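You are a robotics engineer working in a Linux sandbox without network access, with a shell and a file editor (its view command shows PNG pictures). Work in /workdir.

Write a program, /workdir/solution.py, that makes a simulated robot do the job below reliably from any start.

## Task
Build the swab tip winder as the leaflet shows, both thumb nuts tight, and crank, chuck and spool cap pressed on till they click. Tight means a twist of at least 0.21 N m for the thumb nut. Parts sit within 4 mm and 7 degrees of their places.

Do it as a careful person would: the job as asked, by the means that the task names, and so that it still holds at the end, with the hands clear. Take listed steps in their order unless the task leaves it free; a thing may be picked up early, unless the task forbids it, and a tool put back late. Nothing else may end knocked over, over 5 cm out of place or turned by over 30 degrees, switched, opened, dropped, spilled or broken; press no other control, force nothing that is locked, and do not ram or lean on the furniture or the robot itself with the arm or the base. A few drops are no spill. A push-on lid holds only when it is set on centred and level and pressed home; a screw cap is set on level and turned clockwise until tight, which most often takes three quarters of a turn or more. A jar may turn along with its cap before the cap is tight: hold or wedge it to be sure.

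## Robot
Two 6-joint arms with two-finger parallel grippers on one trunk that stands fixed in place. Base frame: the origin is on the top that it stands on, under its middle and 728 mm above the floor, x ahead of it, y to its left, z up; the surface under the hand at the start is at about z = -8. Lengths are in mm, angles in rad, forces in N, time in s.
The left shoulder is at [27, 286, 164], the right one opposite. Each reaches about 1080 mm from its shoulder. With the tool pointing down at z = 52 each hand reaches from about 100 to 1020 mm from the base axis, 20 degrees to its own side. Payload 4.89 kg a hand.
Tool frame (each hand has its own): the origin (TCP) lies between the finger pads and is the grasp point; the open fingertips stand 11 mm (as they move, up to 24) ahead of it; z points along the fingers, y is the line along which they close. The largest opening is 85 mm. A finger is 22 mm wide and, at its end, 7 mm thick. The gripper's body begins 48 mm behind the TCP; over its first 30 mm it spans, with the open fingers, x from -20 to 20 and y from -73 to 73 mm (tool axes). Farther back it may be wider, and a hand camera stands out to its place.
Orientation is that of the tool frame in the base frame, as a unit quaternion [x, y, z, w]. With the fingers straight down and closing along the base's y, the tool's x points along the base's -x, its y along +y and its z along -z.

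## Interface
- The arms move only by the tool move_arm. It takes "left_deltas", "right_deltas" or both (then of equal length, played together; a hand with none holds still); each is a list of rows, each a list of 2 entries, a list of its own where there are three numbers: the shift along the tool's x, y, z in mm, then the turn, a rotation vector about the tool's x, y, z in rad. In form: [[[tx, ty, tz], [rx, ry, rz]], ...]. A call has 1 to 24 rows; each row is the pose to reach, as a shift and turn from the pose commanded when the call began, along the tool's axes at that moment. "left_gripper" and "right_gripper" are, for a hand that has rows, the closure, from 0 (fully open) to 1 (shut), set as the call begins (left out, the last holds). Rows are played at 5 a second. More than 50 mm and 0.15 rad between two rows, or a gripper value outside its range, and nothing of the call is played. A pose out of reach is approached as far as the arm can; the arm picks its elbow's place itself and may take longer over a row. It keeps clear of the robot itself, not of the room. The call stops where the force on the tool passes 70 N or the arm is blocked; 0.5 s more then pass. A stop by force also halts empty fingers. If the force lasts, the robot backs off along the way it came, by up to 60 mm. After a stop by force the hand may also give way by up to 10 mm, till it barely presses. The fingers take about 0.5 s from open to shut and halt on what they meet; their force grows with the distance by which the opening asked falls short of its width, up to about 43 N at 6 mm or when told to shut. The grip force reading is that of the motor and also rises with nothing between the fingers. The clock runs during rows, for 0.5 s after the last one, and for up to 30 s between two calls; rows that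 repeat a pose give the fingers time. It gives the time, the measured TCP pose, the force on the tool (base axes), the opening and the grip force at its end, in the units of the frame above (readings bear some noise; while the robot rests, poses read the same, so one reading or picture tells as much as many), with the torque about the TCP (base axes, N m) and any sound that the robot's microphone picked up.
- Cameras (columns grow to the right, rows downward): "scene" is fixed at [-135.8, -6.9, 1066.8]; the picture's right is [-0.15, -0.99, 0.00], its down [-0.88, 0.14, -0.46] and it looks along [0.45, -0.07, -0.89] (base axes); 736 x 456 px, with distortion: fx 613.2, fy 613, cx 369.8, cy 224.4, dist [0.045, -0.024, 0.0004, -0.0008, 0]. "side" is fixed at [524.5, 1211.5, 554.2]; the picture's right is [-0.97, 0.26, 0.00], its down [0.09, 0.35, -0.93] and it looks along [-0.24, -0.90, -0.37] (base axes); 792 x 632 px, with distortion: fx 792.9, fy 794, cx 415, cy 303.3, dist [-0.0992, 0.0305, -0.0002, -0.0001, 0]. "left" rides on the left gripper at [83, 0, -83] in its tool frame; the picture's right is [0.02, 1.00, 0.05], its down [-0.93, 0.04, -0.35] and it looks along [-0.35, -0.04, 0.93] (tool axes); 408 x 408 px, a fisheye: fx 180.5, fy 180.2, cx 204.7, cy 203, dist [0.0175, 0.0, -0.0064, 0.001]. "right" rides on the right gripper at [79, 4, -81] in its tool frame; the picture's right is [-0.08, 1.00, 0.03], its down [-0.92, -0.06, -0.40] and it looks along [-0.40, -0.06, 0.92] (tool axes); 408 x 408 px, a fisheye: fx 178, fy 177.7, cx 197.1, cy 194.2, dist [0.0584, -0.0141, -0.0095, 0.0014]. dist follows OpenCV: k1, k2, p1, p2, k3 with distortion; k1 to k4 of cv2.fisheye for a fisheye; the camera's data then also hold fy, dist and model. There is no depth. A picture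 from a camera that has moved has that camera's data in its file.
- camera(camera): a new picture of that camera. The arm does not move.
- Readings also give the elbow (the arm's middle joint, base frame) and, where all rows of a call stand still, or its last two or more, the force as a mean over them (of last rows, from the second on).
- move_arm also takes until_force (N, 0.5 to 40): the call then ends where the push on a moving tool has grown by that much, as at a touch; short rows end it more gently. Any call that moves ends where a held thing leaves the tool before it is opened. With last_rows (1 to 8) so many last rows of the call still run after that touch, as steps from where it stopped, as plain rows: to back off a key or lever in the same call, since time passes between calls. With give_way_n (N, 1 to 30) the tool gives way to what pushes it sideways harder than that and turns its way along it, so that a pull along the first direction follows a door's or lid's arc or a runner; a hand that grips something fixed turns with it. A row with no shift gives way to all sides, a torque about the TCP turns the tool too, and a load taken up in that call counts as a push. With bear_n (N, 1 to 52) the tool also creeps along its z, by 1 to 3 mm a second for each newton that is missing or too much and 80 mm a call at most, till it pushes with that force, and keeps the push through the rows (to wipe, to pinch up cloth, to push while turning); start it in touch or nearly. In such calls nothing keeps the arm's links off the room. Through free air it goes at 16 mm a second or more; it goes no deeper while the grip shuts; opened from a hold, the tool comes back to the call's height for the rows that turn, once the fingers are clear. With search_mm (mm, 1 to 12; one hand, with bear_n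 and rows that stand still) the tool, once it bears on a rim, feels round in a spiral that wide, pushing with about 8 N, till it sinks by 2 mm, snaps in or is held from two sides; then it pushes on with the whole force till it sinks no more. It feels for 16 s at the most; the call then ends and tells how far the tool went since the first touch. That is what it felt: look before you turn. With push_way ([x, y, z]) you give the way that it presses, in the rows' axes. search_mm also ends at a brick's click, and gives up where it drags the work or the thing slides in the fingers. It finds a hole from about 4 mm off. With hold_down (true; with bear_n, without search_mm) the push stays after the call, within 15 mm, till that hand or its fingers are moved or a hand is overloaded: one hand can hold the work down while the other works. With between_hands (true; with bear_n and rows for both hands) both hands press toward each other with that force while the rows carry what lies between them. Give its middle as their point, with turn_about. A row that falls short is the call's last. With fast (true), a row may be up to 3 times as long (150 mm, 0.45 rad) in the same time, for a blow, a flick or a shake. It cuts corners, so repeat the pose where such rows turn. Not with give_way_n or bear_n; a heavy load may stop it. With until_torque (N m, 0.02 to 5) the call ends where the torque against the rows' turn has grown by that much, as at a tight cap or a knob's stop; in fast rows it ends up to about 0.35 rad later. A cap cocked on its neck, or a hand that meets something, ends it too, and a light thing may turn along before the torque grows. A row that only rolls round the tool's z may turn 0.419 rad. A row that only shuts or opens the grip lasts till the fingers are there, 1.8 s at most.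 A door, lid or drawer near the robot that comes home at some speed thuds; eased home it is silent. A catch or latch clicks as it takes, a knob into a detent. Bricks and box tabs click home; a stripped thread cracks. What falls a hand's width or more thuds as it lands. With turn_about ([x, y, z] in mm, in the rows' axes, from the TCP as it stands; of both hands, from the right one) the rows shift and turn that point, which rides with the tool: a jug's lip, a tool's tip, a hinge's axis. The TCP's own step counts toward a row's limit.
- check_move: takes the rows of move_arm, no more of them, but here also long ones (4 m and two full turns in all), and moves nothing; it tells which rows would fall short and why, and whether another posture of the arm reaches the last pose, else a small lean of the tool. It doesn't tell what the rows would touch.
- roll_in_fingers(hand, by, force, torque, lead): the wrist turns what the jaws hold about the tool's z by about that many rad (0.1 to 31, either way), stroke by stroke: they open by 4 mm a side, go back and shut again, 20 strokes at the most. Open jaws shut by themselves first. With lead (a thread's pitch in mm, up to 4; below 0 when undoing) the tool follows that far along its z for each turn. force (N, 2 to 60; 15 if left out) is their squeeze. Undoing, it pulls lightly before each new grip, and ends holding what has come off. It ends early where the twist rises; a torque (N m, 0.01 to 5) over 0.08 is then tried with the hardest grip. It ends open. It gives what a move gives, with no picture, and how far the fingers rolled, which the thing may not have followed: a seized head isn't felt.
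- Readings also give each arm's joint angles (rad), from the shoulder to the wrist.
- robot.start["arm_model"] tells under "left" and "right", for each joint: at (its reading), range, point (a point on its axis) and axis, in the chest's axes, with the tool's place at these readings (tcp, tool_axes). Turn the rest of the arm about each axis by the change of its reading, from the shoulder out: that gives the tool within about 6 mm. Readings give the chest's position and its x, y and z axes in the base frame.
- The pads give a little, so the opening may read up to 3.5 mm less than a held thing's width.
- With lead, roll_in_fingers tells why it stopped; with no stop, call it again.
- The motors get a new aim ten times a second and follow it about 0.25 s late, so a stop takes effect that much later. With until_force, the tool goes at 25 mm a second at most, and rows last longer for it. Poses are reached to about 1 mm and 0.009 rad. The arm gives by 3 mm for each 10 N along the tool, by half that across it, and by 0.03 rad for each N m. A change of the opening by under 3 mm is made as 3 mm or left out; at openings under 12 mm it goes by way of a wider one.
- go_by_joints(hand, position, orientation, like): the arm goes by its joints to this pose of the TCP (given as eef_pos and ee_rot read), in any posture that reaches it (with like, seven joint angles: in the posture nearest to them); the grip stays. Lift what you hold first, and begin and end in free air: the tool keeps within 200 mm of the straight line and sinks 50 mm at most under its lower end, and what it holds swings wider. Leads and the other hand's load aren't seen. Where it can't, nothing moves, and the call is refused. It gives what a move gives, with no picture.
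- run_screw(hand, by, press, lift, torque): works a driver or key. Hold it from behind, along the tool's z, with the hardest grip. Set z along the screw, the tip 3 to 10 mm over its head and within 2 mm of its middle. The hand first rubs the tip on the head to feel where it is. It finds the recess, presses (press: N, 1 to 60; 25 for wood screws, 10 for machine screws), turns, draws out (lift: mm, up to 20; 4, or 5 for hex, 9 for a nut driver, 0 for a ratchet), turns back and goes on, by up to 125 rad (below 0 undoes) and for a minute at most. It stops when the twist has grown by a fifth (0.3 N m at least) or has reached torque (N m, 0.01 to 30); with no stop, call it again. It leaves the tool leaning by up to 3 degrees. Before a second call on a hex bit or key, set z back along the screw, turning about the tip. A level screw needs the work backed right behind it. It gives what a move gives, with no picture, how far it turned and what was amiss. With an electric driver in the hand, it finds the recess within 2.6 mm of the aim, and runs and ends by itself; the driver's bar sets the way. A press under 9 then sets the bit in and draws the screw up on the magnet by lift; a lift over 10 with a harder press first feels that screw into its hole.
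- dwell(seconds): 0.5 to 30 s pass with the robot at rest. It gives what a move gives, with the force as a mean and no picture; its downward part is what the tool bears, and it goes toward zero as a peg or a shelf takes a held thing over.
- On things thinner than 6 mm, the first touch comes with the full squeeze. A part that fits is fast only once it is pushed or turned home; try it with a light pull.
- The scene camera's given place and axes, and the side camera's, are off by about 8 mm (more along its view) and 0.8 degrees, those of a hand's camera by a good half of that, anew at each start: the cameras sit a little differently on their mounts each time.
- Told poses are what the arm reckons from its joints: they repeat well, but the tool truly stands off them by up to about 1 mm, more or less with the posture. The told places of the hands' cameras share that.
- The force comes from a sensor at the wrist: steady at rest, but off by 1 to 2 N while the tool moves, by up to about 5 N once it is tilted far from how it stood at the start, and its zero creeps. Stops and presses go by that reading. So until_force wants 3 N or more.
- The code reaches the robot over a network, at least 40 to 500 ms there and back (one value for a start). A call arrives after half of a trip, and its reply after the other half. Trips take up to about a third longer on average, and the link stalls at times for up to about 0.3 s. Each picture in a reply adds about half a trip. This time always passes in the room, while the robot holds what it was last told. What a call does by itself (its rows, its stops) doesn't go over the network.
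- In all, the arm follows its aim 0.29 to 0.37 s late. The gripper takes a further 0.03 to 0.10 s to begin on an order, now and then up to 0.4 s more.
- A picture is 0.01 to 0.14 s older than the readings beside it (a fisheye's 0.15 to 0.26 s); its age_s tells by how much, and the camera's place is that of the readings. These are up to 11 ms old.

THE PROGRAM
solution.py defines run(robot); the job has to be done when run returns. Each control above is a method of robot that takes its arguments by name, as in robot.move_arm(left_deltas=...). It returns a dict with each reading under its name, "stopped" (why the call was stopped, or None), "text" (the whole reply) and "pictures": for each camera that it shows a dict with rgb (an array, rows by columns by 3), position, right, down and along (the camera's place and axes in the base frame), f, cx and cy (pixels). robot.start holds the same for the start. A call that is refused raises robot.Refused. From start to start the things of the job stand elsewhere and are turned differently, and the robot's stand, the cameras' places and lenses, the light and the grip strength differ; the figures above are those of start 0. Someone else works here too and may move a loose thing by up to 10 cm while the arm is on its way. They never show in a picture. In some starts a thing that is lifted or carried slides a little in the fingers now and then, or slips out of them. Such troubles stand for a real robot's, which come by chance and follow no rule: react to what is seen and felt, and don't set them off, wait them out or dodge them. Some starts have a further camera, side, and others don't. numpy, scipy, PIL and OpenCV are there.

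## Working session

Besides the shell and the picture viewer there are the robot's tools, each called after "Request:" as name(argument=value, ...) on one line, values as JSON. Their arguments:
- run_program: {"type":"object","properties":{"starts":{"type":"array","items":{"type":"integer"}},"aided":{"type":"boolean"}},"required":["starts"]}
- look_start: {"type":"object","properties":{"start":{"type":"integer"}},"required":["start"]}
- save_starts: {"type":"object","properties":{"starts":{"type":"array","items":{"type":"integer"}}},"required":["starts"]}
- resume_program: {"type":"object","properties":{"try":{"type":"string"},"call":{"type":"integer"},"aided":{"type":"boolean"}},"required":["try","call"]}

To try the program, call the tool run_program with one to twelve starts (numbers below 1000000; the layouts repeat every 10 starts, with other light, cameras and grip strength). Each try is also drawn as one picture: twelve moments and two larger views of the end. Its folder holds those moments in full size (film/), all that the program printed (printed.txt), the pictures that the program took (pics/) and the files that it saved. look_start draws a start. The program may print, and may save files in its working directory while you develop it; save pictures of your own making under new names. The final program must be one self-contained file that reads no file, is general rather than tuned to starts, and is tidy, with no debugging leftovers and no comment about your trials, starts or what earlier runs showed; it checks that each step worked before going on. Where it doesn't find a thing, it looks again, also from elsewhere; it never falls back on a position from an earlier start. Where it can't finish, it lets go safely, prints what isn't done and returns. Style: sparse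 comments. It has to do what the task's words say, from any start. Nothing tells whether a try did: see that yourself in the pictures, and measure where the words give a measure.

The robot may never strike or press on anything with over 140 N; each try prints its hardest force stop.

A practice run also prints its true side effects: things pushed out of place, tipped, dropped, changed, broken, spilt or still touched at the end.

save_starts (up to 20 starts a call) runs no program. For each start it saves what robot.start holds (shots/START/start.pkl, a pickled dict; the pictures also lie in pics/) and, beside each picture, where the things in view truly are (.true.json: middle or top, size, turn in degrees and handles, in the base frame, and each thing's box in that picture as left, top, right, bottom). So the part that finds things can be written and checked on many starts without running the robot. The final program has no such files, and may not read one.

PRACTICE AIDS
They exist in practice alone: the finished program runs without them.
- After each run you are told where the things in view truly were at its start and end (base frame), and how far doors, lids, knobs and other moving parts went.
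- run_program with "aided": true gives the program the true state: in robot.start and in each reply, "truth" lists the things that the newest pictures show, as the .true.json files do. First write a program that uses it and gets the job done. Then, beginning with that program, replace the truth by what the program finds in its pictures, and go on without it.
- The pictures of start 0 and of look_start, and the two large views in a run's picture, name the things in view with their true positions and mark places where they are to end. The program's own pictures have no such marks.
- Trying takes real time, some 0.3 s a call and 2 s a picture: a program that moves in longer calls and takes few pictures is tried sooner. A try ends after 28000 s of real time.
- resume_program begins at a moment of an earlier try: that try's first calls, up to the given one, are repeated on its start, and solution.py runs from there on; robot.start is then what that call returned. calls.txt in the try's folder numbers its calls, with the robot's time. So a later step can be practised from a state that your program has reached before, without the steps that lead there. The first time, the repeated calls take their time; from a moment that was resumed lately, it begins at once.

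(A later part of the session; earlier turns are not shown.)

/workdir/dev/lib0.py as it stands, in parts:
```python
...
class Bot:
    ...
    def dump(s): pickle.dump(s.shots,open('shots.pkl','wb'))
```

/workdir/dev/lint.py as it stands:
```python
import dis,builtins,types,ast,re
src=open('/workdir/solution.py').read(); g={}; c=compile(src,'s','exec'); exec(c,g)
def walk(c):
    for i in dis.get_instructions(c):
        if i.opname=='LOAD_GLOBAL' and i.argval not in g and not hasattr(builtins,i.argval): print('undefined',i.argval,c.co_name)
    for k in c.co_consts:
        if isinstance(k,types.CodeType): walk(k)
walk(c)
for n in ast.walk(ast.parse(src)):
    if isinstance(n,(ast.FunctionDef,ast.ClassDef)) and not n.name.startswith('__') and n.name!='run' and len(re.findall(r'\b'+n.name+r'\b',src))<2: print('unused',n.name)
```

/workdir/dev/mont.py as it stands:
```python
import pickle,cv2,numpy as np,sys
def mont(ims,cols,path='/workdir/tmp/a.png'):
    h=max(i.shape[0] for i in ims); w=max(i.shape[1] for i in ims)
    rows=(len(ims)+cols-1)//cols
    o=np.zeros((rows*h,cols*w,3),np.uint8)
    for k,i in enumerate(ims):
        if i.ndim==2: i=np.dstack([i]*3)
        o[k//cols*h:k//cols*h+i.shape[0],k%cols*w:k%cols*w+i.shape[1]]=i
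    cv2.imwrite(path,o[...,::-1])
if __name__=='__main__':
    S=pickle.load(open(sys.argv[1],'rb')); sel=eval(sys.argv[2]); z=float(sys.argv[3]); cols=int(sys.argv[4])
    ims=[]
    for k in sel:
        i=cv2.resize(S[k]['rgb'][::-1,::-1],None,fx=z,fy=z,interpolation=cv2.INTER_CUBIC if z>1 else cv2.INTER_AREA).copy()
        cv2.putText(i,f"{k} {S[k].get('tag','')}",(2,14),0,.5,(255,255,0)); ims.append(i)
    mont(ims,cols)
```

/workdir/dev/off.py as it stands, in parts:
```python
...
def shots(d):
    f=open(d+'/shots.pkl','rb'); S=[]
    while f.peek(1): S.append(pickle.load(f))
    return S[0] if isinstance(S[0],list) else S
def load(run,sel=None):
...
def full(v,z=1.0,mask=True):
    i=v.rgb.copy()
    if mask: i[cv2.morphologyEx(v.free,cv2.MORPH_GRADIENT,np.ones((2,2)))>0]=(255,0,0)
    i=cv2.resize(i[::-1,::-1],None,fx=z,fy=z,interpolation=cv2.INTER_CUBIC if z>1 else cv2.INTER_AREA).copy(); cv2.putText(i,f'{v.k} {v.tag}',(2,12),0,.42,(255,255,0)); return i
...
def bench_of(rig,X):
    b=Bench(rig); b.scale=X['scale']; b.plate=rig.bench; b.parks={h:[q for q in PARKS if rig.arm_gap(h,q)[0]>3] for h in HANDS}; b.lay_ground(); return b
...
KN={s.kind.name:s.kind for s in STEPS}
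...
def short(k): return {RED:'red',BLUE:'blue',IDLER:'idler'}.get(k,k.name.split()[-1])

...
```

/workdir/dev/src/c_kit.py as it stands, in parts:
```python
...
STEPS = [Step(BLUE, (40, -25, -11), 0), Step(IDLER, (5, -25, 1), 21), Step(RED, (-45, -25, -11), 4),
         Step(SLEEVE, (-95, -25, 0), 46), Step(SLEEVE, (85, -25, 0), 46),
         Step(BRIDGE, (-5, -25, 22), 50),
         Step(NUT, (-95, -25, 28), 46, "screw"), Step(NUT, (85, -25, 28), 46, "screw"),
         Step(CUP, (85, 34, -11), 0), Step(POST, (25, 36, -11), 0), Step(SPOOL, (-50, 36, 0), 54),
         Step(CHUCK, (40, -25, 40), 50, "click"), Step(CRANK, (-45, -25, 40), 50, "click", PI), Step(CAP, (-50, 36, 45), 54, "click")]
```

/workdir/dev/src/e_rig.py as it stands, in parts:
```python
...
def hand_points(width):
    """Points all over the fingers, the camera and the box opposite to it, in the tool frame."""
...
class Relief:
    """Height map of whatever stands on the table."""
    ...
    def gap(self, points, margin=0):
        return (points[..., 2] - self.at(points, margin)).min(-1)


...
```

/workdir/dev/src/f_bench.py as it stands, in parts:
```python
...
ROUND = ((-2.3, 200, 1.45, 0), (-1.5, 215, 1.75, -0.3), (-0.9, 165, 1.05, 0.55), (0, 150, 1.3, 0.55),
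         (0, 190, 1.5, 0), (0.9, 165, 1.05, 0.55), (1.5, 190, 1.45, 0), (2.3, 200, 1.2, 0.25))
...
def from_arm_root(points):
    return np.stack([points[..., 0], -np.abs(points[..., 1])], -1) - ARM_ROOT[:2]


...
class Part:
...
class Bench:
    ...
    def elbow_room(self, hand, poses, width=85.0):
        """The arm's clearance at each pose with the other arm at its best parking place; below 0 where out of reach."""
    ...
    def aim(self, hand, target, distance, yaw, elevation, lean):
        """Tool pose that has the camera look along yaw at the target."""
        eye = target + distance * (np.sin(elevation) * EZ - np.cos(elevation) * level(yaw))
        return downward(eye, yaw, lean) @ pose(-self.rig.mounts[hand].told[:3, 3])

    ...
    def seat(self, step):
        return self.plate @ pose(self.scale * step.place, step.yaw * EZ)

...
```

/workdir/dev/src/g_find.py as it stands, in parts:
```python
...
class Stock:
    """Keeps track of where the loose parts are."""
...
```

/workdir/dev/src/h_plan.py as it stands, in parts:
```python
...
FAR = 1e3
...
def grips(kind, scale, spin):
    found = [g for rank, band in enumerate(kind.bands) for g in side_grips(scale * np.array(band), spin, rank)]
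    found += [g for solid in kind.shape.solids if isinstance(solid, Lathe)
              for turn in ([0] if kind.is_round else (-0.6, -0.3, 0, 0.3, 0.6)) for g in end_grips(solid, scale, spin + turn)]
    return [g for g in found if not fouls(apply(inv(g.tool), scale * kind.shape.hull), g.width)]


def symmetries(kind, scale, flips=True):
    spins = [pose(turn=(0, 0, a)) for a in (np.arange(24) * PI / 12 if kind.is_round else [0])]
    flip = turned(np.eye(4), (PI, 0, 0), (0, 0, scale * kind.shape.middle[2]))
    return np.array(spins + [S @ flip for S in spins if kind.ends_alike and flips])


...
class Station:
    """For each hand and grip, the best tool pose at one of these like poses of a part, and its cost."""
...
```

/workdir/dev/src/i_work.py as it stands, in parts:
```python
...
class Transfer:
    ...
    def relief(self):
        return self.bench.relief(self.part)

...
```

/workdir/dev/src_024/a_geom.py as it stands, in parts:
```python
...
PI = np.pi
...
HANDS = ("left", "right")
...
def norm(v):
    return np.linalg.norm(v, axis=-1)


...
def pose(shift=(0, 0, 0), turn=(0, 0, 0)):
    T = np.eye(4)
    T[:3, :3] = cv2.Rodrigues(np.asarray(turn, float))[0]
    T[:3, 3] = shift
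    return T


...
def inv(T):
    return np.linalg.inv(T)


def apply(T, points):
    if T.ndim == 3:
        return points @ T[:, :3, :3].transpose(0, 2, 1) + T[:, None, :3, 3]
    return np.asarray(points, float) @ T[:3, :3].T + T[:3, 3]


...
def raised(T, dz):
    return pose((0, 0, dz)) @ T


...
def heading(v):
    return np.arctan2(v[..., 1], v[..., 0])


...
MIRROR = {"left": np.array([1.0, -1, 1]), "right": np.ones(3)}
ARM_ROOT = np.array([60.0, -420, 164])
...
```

```bash
cd /workdir/dev; export OMP_NUM_THREADS=1 OPENBLAS_NUM_THREADS=1; cat > k15.py <<'E'
from off import *
L={}
for run in [(26,70)]+[(29,k) for k in range(81,90)]:
    d=f'/workdir/runs/{run[0]:03d}_start{run[1]}'; f=open(d+'/shots.pkl','rb'); S=[pickle.load(f) for _ in range(36)]
    s=next(s for s in S if 'inspect' in s['tag']); X=pickle.load(open(d+'/extra.pkl','rb'))
    L[run[1]%10]=(s['bench'],X['scale'],[(n,T) for n,T,_ in s['parts']])
pickle.dump(L,open('layouts.pkl','wb'))
for k,(B,s,P) in L.items():
    print(k,B[:3,3].round(),round(np.degrees(heading(B[:3,0]))),round(s,3),'robot at',inv(B)[:2,3].round(),'min root',[round(min(norm(from_arm_root(apply(T,s*KN[n].shape.middle))) for n,T in P if T[1,3]*sg>0)) for sg in (1,-1)],'mast',round(min(norm(apply(T,s*KN[n].shape.middle)[:2]) for n,T in P)))
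for kind in Stock.ORDER:
    print(short(kind),' '.join('%d,%d'%tuple(apply(inv(B)@T,s*kind.shape.middle)[:2]/s) for B,s,P in L.values() for n,T in P if n==kind.name))
E
python k15.py
```

```text
0 [248.  50.  23.] -96 0.954 robot at [  77. -240.] min root [138, 193] mast 181
1 [214. -30.  25.] -81 0.936 robot at [ -63. -206.] min root [145, 149] mast 147
2 [260. -50.  21.] -76 0.934 robot at [-112. -240.] min root [176, 169] mast 141
3 [186. -83.  24.] -75 0.959 robot at [-127. -159.] min root [139, 125] mast 127
4 [260.  47.  24.] -102 0.952 robot at [  99. -245.] min root [209, 230] mast 142
5 [246. -63.  21.] -79 0.931 robot at [-109. -229.] min root [198, 138] mast 96
6 [241. -62.  24.] -81 0.99 robot at [ -97. -229.] min root [191, 162] mast 125
7 [205. -32.  23.] -78 0.97 robot at [ -73. -195.] min root [167, 157] mast 192
8 [222. -55.  29.] -82 0.981 robot at [ -85. -212.] min root [130, 130] mast 157
9 [244. -49.  25.] -76 0.972 robot at [-107. -225.] min root [129, 150] mast 125
spool 222,130 350,155 195,154 201,174 423,138 215,157 133,115 409,-35 162,156 212,173
cup 238,-79 225,-34 189,-83 202,-128 178,-34 273,-120 248,-89 230,-132 206,-118 312,-39
idler 18,109 -154,8 -191,91 -78,119 -213,110 -1,115 -194,44 -180,99 -194,44 -104,-102
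red -165,81 -205,-145 -179,-117 -234,103 -190,-40 -189,-39 -189,-143 -189,-39 -199,-102 -190,-39
blue -260,-137 -270,-44 -284,-7 -260,-132 -185,-130 -164,-154 -243,-87 -269,-44 -271,-83 -270,-44
crank 391,119 201,40 164,-5 233,11 268,34 380,-127 375,-38 324,124 442,84 355,157
cap 184,-92 154,139 366,-78 352,-94 208,157 116,161 372,-76 135,-141 278,56 369,-112
nut 229,-7 121,163 242,-157 295,23 285,-13 303,139 197,-40 334,104 349,147 260,-126 289,-13 155,-149 209,-3 145,0 329,-52 264,177 379,183 270,-106 242,-146 380,97
chuck 316,-86 284,-58 286,-130 287,-86 185,-132 236,-16 170,-122 226,-3 330,-5 303,-93
bar -341,46 -344,48 -339,49 -340,48 -344,42 -343,45 -342,47 -346,48 -339,47 -339,45
post 334,45 335,44 334,44 333,44 335,45 332,45 334,45 309,59 334,46 334,43
sleeve -227,161 -409,-26 -408,37 -269,132 -329,-93 -407,49 -398,82 -400,36 -408,29 -426,-14 -429,80 -324,-119 -260,8 -400,52 -264,2 -242,120 -372,-68 -401,7 -381,102 -413,21
```

```bash
cd /workdir/dev; export OMP_NUM_THREADS=1 OPENBLAS_NUM_THREADS=1; cat > k16.py <<'E'
from off import *
L=pickle.load(open('layouts.pkl','rb'))
rig,V,X=load((29,81),lambda k,s:False)
def stand(x,y,dturn=0,s=.96,z=24):
    R=pose(turn=(0,0,np.radians(-90-.125*x+dturn))); B=R@pose((-x,-y,0)); B[2,3]=z
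    rig.bench=B; return bench_of(rig,dict(scale=s))
if __name__=='__main__':
  for y in (-130,-150,-170,-200,-270):
    for x in (-140,-90,-40,0,40,90,140):
        b=stand(x,y); o=f'{x:4d},{y} parks {[len(p) for p in b.parks.values()]} round'
        for hand in HANDS:
            m=rig.bench[:3,3]; out=heading(m-ARM_ROOT*MIRROR[hand]); n=0; G=Relief(np.full(Relief.SIZE,85,np.float32))
            for turn,d,e,l in ROUND:
                T=b.aim(hand,m,d,out-turn*MIRROR[hand][1],e,l); T=raised(T,max(0,15-G.gap(apply(T,hand_points(85))))); n+=b.elbow_room(hand,[T])[0]>8
            o+=f' {n}'
        o+=' seats'
        for st in STEPS:
            k=st.kind; spins={0} if k.is_round else {*np.arange(4)*PI/4}
            ch=[g for sp in spins for t in (0,PI)[:2-k.is_round] for g in grips(k,b.scale,sp+t) if g.slant==0 and g.central][::2]
            c=Station(b,ch,b.seat(st)@symmetries(k,b.scale,False),b.relief(),0).costs.min(); o+=' X' if c>=FAR else f' {c:.1f}'
            p=Part(k,b.seat(st)); p.seated=True; b.parts.append(p)
        print(o,flush=True)
E
timeout 570 python k16.py
```

```text
-140,-130 parks [4, 9] round 7 8 seats 0.1 0.1 0.1 1.7 0.7 0.1 0.3 0.2 0.1 0.1 0.1 0.1 0.1 0.2
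 -90,-130 parks [4, 7] round 7 7 seats 0.1 0.2 0.4 X 0.7 0.1 0.4 0.1 0.1 0.1 0.1 0.1 0.9 0.3
 -40,-130 parks [6, 7] round 7 7 seats 0.1 1.3 0.5 0.8 0.6 1.4 0.2 0.1 0.1 0.1 0.1 0.1 X 0.2
   0,-130 parks [7, 7] round 7 7 seats 0.4 X 0.3 0.6 0.7 X 0.1 0.1 0.1 0.1 0.1 0.2 0.5 0.2
  40,-130 parks [7, 5] round 7 7 seats 0.5 X 0.1 0.6 0.9 0.5 0.1 0.3 0.1 0.1 0.1 0.3 0.1 0.2
  90,-130 parks [7, 2] round 7 7 seats 0.3 0.4 0.1 0.7 X 0.1 0.1 0.4 0.1 0.1 0.1 0.2 0.1 0.2
 140,-130 parks [9, 0] round 0 7 seats 0.1 0.1 0.2 0.7 0.9 0.1 0.2 0.4 0.2 0.1 0.1 0.1 0.2 0.3
-140,-150 parks [4, 9] round 8 8 seats 0.1 0.1 0.1 1.0 0.7 0.1 0.2 0.1 0.1 0.1 0.1 0.1 0.1 0.2
 -90,-150 parks [4, 8] round 7 7 seats 0.1 0.1 0.2 X 0.6 0.1 0.2 0.1 0.1 0.1 0.1 0.1 0.4 0.3
 -40,-150 parks [7, 7] round 7 7 seats 0.1 0.7 0.3 0.7 0.6 1.0 0.1 0.1 0.1 0.1 0.1 0.1 0.6 0.2
   0,-150 parks [7, 7] round 7 7 seats 0.2 X 0.2 0.6 0.6 X 0.1 0.1 0.1 0.1 0.1 0.1 0.4 0.2
  40,-150 parks [7, 6] round 7 7 seats 0.3 1.1 0.1 0.6 0.8 0.5 0.1 0.2 0.1 0.1 0.1 0.1 0.1 0.2
  90,-150 parks [8, 2] round 7 7 seats 0.2 0.2 0.1 0.7 0.9 0.1 0.1 0.3 0.1 0.1 0.1 0.1 0.1 0.2
 140,-150 parks [9, 0] round 0 8 seats 0.1 0.1 0.2 0.7 0.8 0.1 0.2 0.5 0.2 0.1 0.1 0.1 0.2 0.3
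-140,-170 parks [4, 9] round 8 8 seats 0.1 0.1 0.1 0.8 0.6 0.1 0.1 0.1 0.1 0.1 0.1 0.1 0.1 0.3
 -90,-170 parks [7, 9] round 7 8 seats 0.1 0.1 0.1 1.2 0.6 0.1 0.1 0.1 0.1 0.1 0.1 0.1 0.3 0.3
 -40,-170 parks [7, 7] round 7 7 seats 0.1 0.5 0.1 0.6 0.6 0.4 0.1 0.1 0.1 0.1 0.1 0.1 0.4 0.2
   0,-170 parks [7, 7] round 7 7 seats 0.1 1.6 0.1 0.6 0.6 1.5 0.1 0.1 0.1 0.1 0.1 0.1 0.2 0.2
  40,-170 parks [7, 6] round 7 7 seats 0.1 0.7 0.1 0.6 0.7 0.3 0.1 0.1 0.1 0.1 0.1 0.1 0.1 0.2
  90,-170 parks [9, 5] round 8 7 seats 0.1 0.1 0.1 0.6 0.7 0.1 0.1 0.1 0.1 0.1 0.1 0.1 0.1 0.2
 140,-170 parks [9, 0] round 0 8 seats 0.1 0.1 0.1 0.7 0.8 0.1 0.2 0.5 0.2 0.1 0.1 0.1 0.2 0.3
-140,-200 parks [7, 10] round 8 8 seats 0.1 0.1 0.1 0.6 0.6 0.1 0.1 0.1 0.1 0.1 0.1 0.1 0.1 0.3
 -90,-200 parks [7, 9] round 8 8 seats 0.1 0.1 0.1 0.7 0.6 0.1 0.1 0.1 0.1 0.1 0.1 0.1 0.1 0.3
 -40,-200 parks [7, 8] round 8 8 seats 0.1 0.1 0.1 0.6 0.6 0.1 0.1 0.1 0.1 0.1 0.1 0.1 0.1 0.3
   0,-200 parks [7, 7] round 8 8 seats 0.1 0.3 0.1 0.6 0.6 0.2 0.1 0.1 0.1 0.1 0.1 0.1 0.1 0.2
  40,-200 parks [8, 6] round 8 8 seats 0.1 0.2 0.1 0.6 0.6 0.1 0.1 0.1 0.1 0.1 0.1 0.1 0.1 0.2
  90,-200 parks [9, 5] round 8 8 seats 0.1 0.1 0.1 0.6 0.6 0.1 0.1 0.1 0.1 0.1 0.1 0.1 0.1 0.2
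 140,-200 parks [10, 3] round 8 8 seats 0.1 0.1 0.1 0.6 0.6 0.1 0.1 0.1 0.1 0.1 0.1 0.1 0.1 0.2
-140,-270 parks [7, 10] round 8 8 seats 0.1 0.1 0.1 0.6 0.6 0.1 0.1 0.1 0.1 0.1 0.1 0.1 0.1 0.3
 -90,-270 parks [7, 10] round 8 8 seats 0.1 0.1 0.1 0.6 0.6 0.1 0.1 0.1 0.1 0.1 0.1 0.1 0.1 0.3
 -40,-270 parks [8, 10] round 8 8 seats 0.1 0.1 0.1 0.6 0.6 0.1 0.1 0.1 0.1 0.1 0.1 0.1 0.1 0.3
   0,-270 parks [9, 9] round 8 8 seats 0.1 0.1 0.1 0.6 0.6 0.1 0.1 0.1 0.1 0.1 0.1 0.1 0.1 0.3
  40,-270 parks [10, 7] round 8 8 seats 0.1 0.1 0.1 0.6 0.6 0.1 0.1 0.1 0.1 0.1 0.1 0.1 0.1 0.3
  90,-270 parks [10, 5] round 8 8 seats 0.1 0.1 0.1 0.6 0.6 0.1 0.1 0.1 0.1 0.1 0.1 0.1 0.1 0.3
 140,-270 parks [10, 3] round 8 8 seats 0.1 0.1 0.1 0.6 0.6 0.1 0.1 0.1 0.1 0.1 0.1 0.1 0.1 0.3
```

```bash
cd /workdir/dev && ls && cat mk.sh && wc -l src/* && cat k16.py && grep -n "PARKS" -n src/*
```

```text
chaos.py
chaos_tail.py
crop.py
dbg.py
dbg2.py
e1.py
e10.py
e11.py
e12.py
e2.py
e3.py
e4.py
e5.py
e6.py
e7.py
e8.py
e9.py
fix2r.pkl
g1.py
g10.py
g2.py
g20.py
g21.py
g22.py
g23.py
g3.py
g4.py
g5.py
g6.py
g7.py
g8.py
g9.py
gt
k1.py
k10.py
k11.py
k12.py
k13.py
k14.py
k15.py
k16.py
k2.py
k3.py
k4.py
k5.png
k5.py
k6.py
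k7.py
k8.py
k9.py
l1.py
layouts.pkl
lib0.py
lint.py
m1.py
m2.py
m3.py
meas.py
mk.sh
mont.py
off.py
p1.py
p10.py
p2.py
p3.py
p4.py
p5.py
p6.py
p7.py
p8.py
p9.py
q1.py
q2.py
s1.py
sol_024.py
src
src_021
src_024
src_old1
sub.py
t1.py
t10.py
t11.py
t12.py
t13.py
t14.py
t15.py
t2.py
t20.py
t21.py
t22.py
t3.py
t4.py
t5.py
t6.py
t7.py
t8.py
t9.py
v1.py
v2.py
v3.py
v4.py
v5.py
v6.py
v7.py
w.sh
w1.py
w2.py
w3.py
w4.py
#!/bin/bash
cd /workdir/dev; cat src/[a-z]_*.py $1 > ../solution.py; python lint.py; wc -l ../solution.py; date
  148 src/a_geom.py
  116 src/b_shape.py
   84 src/c_kit.py
  180 src/d_view.py
  271 src/e_rig.py
  265 src/f_bench.py
  318 src/g_find.py
  152 src/h_plan.py
  345 src/i_work.py
 1879 total
from off import *
L=pickle.load(open('layouts.pkl','rb'))
rig,V,X=load((29,81),lambda k,s:False)
def stand(x,y,dturn=0,s=.96,z=24):
    R=pose(turn=(0,0,np.radians(-90-.125*x+dturn))); B=R@pose((-x,-y,0)); B[2,3]=z
    rig.bench=B; return bench_of(rig,dict(scale=s))
if __name__=='__main__':
  for y in (-130,-150,-170,-200,-270):
    for x in (-140,-90,-40,0,40,90,140):
        b=stand(x,y); o=f'{x:4d},{y} parks {[len(p) for p in b.parks.values()]} round'
        for hand in HANDS:
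            m=rig.bench[:3,3]; out=heading(m-ARM_ROOT*MIRROR[hand]); n=0; G=Relief(np.full(Relief.SIZE,85,np.float32))
            for turn,d,e,l in ROUND:
                T=b.aim(hand,m,d,out-turn*MIRROR[hand][1],e,l); T=raised(T,max(0,15-G.gap(apply(T,hand_points(85))))); n+=b.elbow_room(hand,[T])[0]>8
            o+=f' {n}'
        o+=' seats'
        for st in STEPS:
            k=st.kind; spins={0} if k.is_round else {*np.arange(4)*PI/4}
            ch=[g for sp in spins for t in (0,PI)[:2-k.is_round] for g in grips(k,b.scale,sp+t) if g.slant==0 and g.central][::2]
            c=Station(b,ch,b.seat(st)@symmetries(k,b.scale,False),b.relief(),0).costs.min(); o+=' X' if c>=FAR else f' {c:.1f}'
            p=Part(k,b.seat(st)); p.seated=True; b.parts.append(p)
        print(o,flush=True)
src/f_bench.py:4:PARKS = [np.array([q0, q1, q2, q1 + q2, PI / 2, 0.0]) for q0, q1, q2 in
src/f_bench.py:71:                self.parks = {h: [q for q in PARKS if rig.arm_gap(h, q)[0] > 3] for h in HANDS}
```

```bash
cd /workdir/dev && cat src/f_bench*
```

```text
# ---------------------------------------------------------------- the bench

PARKS = [np.array([q0, q1, q2, q1 + q2, PI / 2, 0.0]) for q0, q1, q2 in
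         ((0.1, -0.2, 1.5), (-0.15, -0.45, 1.7), (0.1, -0.3, 0.95), (-0.5, -0.4, 1.7), (0.7, -0.2, 0.55), (1.3, -0.08, 0.35),
          (-0.6, -0.2, 0.45), (1.9, -0.05, 0.3), (-1.2, -0.25, 0.4), (2.4, -0.05, 0.35))]

# Ways to look at a point: distance, elevation, lean of the tool.
CLOSE = ((135, 0.85, 0.6), (150, 1.15, 0.3), (170, 1.3, 0), (190, 1.75, -0.4), (215, 0.85, 0.4))
HIGH = ((225, PI / 2, -0.2), (240, 1.25, 0), (270, 1.0, 0.2))
ROUND = ((-2.3, 200, 1.45, 0), (-1.5, 215, 1.75, -0.3), (-0.9, 165, 1.05, 0.55), (0, 150, 1.3, 0.55),
         (0, 190, 1.5, 0), (0.9, 165, 1.05, 0.55), (1.5, 190, 1.45, 0), (2.3, 200, 1.2, 0.25))
SURVEY = np.array([(0, 140), (140, 110), (270, 110), (400, 110), (400, -90), (270, -90), (140, -110), (0, -130),
                   (-140, -110), (-270, -90), (-400, -90), (-400, 110), (-270, 110), (-140, 110)])


def from_arm_root(points):
    return np.stack([points[..., 0], -np.abs(points[..., 1])], -1) - ARM_ROOT[:2]


def on_feet(points):
    return np.abs(from_arm_root(points)).max(-1) < 95


class Part:
    def __init__(self, kind, pose):
        self.kind, self.pose, self.last_seen = kind, pose, pose[:3, 3]
        self.seated = self.caught = self.doubtful = False


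class Bench:
    """What is known of the plate, the board and the parts."""

    def __init__(self, rig):
        self.rig, self.scale = rig, 1.0
        self.parks, self.parts, self.phantoms, self.snags = {}, [], [], []
        self.ground = Relief(np.full(Relief.SIZE, 85, np.float32))

    def spot_plate(self, view):
        """Finds the green plate in one picture; gives pose, scale and the share of its edges found."""
        grid = Relief.grid(22.0)
        pixels = view.project(grid)
        r, g, b = np.moveaxis(2 * np.log(sample(view.image, pixels) + 1), -1, 0)
        seen = sample(view.free, pixels) > 0.5
        green = g - 0.9 * r - 0.1 * b
        outlines = []
        for lead in (0.08, 0.13, 0.2, 0.3, 0.42):
            mask = ndimage.binary_opening(seen & (green > np.median(green[seen]) + lead), iterations=3)
            outlines += cv2.findContours(mask.astype(np.uint8), cv2.RETR_EXTERNAL, cv2.CHAIN_APPROX_NONE)[0]
        best = None, 1.0, 0.0
        for outline in outlines:
            centre, size, turn = cv2.minAreaRect(grid[outline[:, 0, 1], outline[:, 0, 0], :2].astype(np.float32))
            if 180 < max(size) < 290 and 90 < min(size) < 175:
                for flip in (0, PI):
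                    T = pose((*centre, 22), (0, 0, np.radians(turn) + (size[1] > size[0]) * PI / 2 + flip))
                    found = fit_edges([view], PLATE, T, max(size) / 243, (9, 9, 0, 0, 0, 0.1, 0.06))
                    best = max(best, found, key=lambda f: f[2])
        return best

    def find_plate(self):
        rig = self.rig
        for hand in HANDS:
            rig.line(hand, raised(rig.tool(hand), max(0, 340 - rig.tool(hand)[2, 3])), hold=0)
            rig.line(hand, downward(MIRROR[hand] * (340, -270, 340), 0))
        for hand, x, y in (("left", 320, 60), ("right", 320, -60), ("left", 380, 130), ("right", 380, -130), ("left", 250, 0)):
            home = rig.tool(hand)
            rig.line(hand, downward((x, y, 220), 0), hold=2)
            T, self.scale, share = self.spot_plate(rig.look(hand))
            if share > 0.5:
                rig.bench = T
                self.parks = {h: [q for q in PARKS if rig.arm_gap(h, q)[0] > 3] for h in HANDS}
                return
            rig.line(hand, home)
        raise Failed("the winder's base was not found")

    def elbow_room(self, hand, poses, width=85.0):
        """The arm's clearance at each pose with the other arm at its best parking place; below 0 where out of reach."""
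        Q = joints_for(hand, poses)
        room = np.full(len(Q), -1.0)
        todo = np.flatnonzero(~np.isnan(Q[:, 0]))
        alone = room.copy()
        if len(todo):
            limits = 200 * np.minimum(Q[todo] - JOINT_LOW, JOINT_HIGH - Q[todo]).min(1)
            alone[todo] = np.minimum(self.rig.arm_gap(hand, Q[todo], None, width), limits)
        for k, park in enumerate(self.parks[OTHER[hand]]):
            cap = 60 if k == 0 else 40 - 2 * k
            todo = todo[room[todo] < np.minimum(alone[todo], cap)]
            if len(todo):
                gaps = ball_gap(np.concatenate(arm_balls(hand, Q[todo], width), 1), self.rig.balls(OTHER[hand], park))
                room[todo] = np.maximum(room[todo], np.minimum(np.minimum(gaps, alone[todo]), cap))
        return room

    def make_way(self, hand, poses):
        """Parks the other arm so that this one can take all the poses and rise from them."""
        rig, other = self.rig, OTHER[hand]
        Q = joints_for(hand, np.concatenate([raised(np.array(poses), dz) for dz in (0, 40, 80, 120)]))
        Q, now = np.vstack([Q[~np.isnan(Q[:, 0])], rig.joints(hand)]), rig.joints(other)
        balls = np.concatenate(arm_balls(hand, Q), 1)
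        for park in sorted(self.parks[other], key=lambda q: 4 * np.abs(q - now).max() - min(60, ball_gap(balls, rig.balls(other, q)).min())):
            with contextlib.suppress(Failed):
                if np.abs(park - rig.joints(other)).max() > 0.05:
                    rig.travel(other, tool_pose(other, park), self.relief())
                return

    def aim(self, hand, target, distance, yaw, elevation, lean):
        """Tool pose that has the camera look along yaw at the target."""
        eye = target + distance * (np.sin(elevation) * EZ - np.cos(elevation) * level(yaw))
        return downward(eye, yaw, lean) @ pose(-self.rig.mounts[hand].told[:3, 3])

    def circle_plate(self, hand):
        middle, views = self.rig.bench[:3, 3], []
        outward = heading(middle - ARM_ROOT * MIRROR[hand])
        for turn, distance, elevation, lean in ROUND:
            T = self.aim(hand, middle, distance, outward - turn * MIRROR[hand][1], elevation, lean)
            T = raised(T, max(0, 15 - self.ground.gap(apply(T, hand_points(85)))))
            if self.elbow_room(hand, [T])[0] > 8:
                views += self.shoot(hand, T, self.ground)
        if len(views) < 3:
            raise Failed(f"the {hand} hand could not get round the base")
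        return views

    def calibrate(self):
        """Measures the plate, the kit's scale and the hand cameras' true places together; gives the pictures."""
        rig, plates = self.rig, []
        rounds = [self.circle_plate(hand) for hand in HANDS]
        fits = [fit_edges(views, PLATE, rig.bench, self.scale, (9, 9, 12, 0, 0, 0.1, 0.06), (12, 9, 6, 4, 3, 2, 1.5), views[0].mount)
                for views in rounds]
        self.scale = np.mean([scale for _, scale, _ in fits])
        for views, (T, _, _) in zip(rounds, fits):
            T, _, share = fit_edges(views, PLATE, T, self.scale, (9, 9, 12, 0.01, 0.01, 0.1), (2, 1.5, 1.5), views[0].mount)
            if share < 0.45:
                raise Failed("the cameras could not be calibrated on the base")
            plates.append(T)
        mean = np.mean(plates, 0)
        rig.bench = self.plate = frame(mean[:3, 3], mean[:3, 0], EZ)
        self.lay_ground()
        for views in rounds:
            self.learn_tints(views)
        return rounds[0] + rounds[1]

    def track_plate(self, views):
        """Follows the plate, which lies loose, and what sits on it; tells whether it was seen."""
        views = [view.without(self.speckle(self.parts)[0]) for view in views]
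        for leeway in (0.25, 3):
            T, _, share = fit_edges(views, PLATE, self.plate, self.scale, (leeway, leeway, 0, 0, 0, leeway / 90), (5.5, 3.5, 2.5, 1.5))
            if share > 0.4:
                self.move_plate(T)
                return True
        return False

    def regain_plate(self):
        views = self.overlook(self.plate[:3, 3] + ring(50, 0, 3)[0])
        T, _, share = max(map(self.spot_plate, views), key=lambda found: found[2], default=(None, 1, 0))
        if share > 0.25:
            along = T[:3, 0] * np.sign(T[:3, 0] @ self.plate[:3, 0])
            self.move_plate(frame((*T[:2, 3], self.plate[2, 3]), along, EZ))
            self.track_plate(views)

    def move_plate(self, T):
        for part in self.parts:
            if part.seated:
                part.pose = T @ inv(self.plate) @ part.pose
        self.plate = T
        self.lay_ground()

    def seat(self, step):
        return self.plate @ pose(self.scale * step.place, step.yaw * EZ)

    def learn_tints(self, views):
        grid = Relief.grid(self.ground.heights)[::3, ::3].reshape(-1, 3)
        grid = grid[self.in_reach(grid)]
        tints = []
        for height in (self.board, self.table):
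            points = grid[np.abs(grid[:, 2] - height) < 1]
            pixels = [view.project(points[norm(points - view.eye) < 400]) for view in views]
            seen = np.concatenate([sample(v.image, p)[sample(v.free, p) > 0.99] for v, p in zip(views, pixels)])
            unclipped = chroma(seen[seen.max(1) <= np.quantile(seen.max(1), 0.6)])
            tints.append(complex(np.median(unclipped.real), np.median(unclipped.imag)))
        mount, corners = views[0].mount, np.where([(0, 0, 1), (1, 0, 1), (1, 1, 1), (0, 1, 1)], BOARD_HIGH - (6, 6, 0), BOARD_LOW + 6)
        mount.board, mount.table = tints
        mount.rim = apply(scaled(self.rig.bench, self.scale), np.linspace(corners, np.roll(corners, -1, 0), 40, axis=1).reshape(-1, 3))

    def in_reach(self, points):
        """Whether points lie on the stretch of table where parts are looked for."""
        x, y, _ = np.moveaxis(apply(inv(self.rig.bench), points), -1, 0)
        robot = (norm(points[..., :2]) < 66) | (norm(from_arm_root(points)) < 92)
        return (np.abs(x) < 560) & (y > -300) & (y < np.where(x > 110, 232, 260)) & ~robot

    def lay_ground(self):
        M = scaled(self.rig.bench, self.scale)
        grid = Relief.grid(M[2, 3])
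        local = apply(inv(M), grid)[..., :2]
        self.table, self.board = M[2, 3] + self.scale * BOARD_LOW[2], M[2, 3] + self.scale * BOARD_HIGH[2]
        heights = np.where(np.all((local > BOARD_LOW[:2]) & (local < BOARD_HIGH[:2]), -1), self.board, self.table)
        heights = np.where(on_feet(grid), np.maximum(heights, 0), heights)
        plate = scaled(self.plate, self.scale)
        self.floor = Relief(heights.astype(np.float32)).plus([apply(plate, PLATE.hull)])
        for x, y, radius in HOLES:
            self.floor.heights[norm(grid - apply(plate, (x, y, 0))) < radius - 2] -= 11 * self.scale
        self.ground = self.floor.plus([apply(plate, POSTS.hull), apply(M, HOLDERS.hull)])

    def cloud(self, part):
        return apply(scaled(part.pose, self.scale), part.kind.shape.hull)

    def middle(self, part):
        return apply(part.pose, self.scale * part.kind.shape.middle)

    def speckle(self, parts):
        """Points all over these parts, and their colours."""
        return (np.concatenate([np.zeros((0, 3))] + [apply(p.pose, self.scale * p.kind.shape.points) for p in parts]),
                np.concatenate([np.zeros(0, str)] + [p.kind.shape.colours for p in parts]))

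    def relief(self, without=None):
        return self.ground.plus([self.cloud(p) for p in self.parts if p is not without])

    def stances(self, hand, target, styles, relief):
        """Tool poses from which the camera can look at the target, the lines of sight and the arm's clearance."""
        poses = np.array([self.aim(hand, target, distance, yaw, elevation, lean)
                          for distance, elevation, lean in styles for yaw in np.arange(20) * PI / 10])
        poses[:, 2, 3] += np.maximum(0, 15 - relief.gap(apply(poses, hand_points(85)), 16))
        room = self.elbow_room(hand, poses)
        sights = apply(poses, self.rig.mounts[hand].told[None, :3, 3])[:, 0] - target
        fine = (room > 8) & (ball_gap(beads(target + 0.2 * sights, target + sights, 8, 8), TRUNK) > 0)
        return poses[fine], sights[fine], room[fine]

    def handiest(self, target, styles=CLOSE):
        return max(HANDS, key=lambda hand: min(self.stances(hand, target, styles, self.ground)[2].sum() / len(styles), 400)
                   - 0.1 * norm(target - ARM_ROOT * MIRROR[hand]))

    def shoot(self, hand, T, relief):
        """A list with the picture from that pose, empty if the hand cannot get there."""
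        try:
            self.make_way(hand, [T])
            self.rig.travel(hand, T, relief, width=85)
        except Failed:
            return []
        return [self.rig.look(hand)]

    def overlook(self, targets):
        """Pictures from high over each target, whatever may stand there."""
        rig, views = self.rig, []
        roof = Relief(np.maximum(self.relief().heights, np.float32(self.board + 85)))
        hands = [self.handiest(target, HIGH[:2]) for target in targets]
        for hand, target in sorted(zip(hands, targets), key=lambda pair: pair[0] != hands[0]):
            poses, sights, room = self.stances(hand, target, HIGH, roof)
            effort = np.abs(joints_for(hand, poses) - rig.joints(hand)).max(1)
            for k in np.argsort(0.5 * effort + norm(sights) / 20 - room / 60)[:1]:
                views += self.shoot(hand, poses[k], roof)
        return views

    def close_ups(self, hand, target, count, taken=(EZ,)):
        """Pictures of the target from directions as far apart, and from those taken, as the arm allows."""
        relief, taken, chosen = self.relief(), list(taken), []
        poses, sights, room = self.stances(hand, target, CLOSE, relief)
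        blocked = relief.gap(target + unit(sights)[:, None] * np.arange(40, 120, 4)[:, None], 6) < 0
        for _ in range(min(count, len(poses))):
            k = np.argmax(np.minimum(cdist(unit(sights), unit(taken)).min(1), 0.9) - norm(sights) / 250 + room / 300 - blocked / 2)
            chosen.append(poses[k])
            taken.append(sights[k])
        chosen.sort(key=lambda T: np.abs(joints_for(hand, T) - self.rig.joints(hand)).max())
        return [view for T in chosen for view in self.shoot(hand, T, relief)]

    def survey(self, scatter=0.0):
        spots = np.column_stack([SURVEY + scatter * self.rig.random.normal(size=SURVEY.shape), np.full(len(SURVEY), BOARD_HIGH[2])])
        return self.overlook(apply(self.rig.bench, spots))
```

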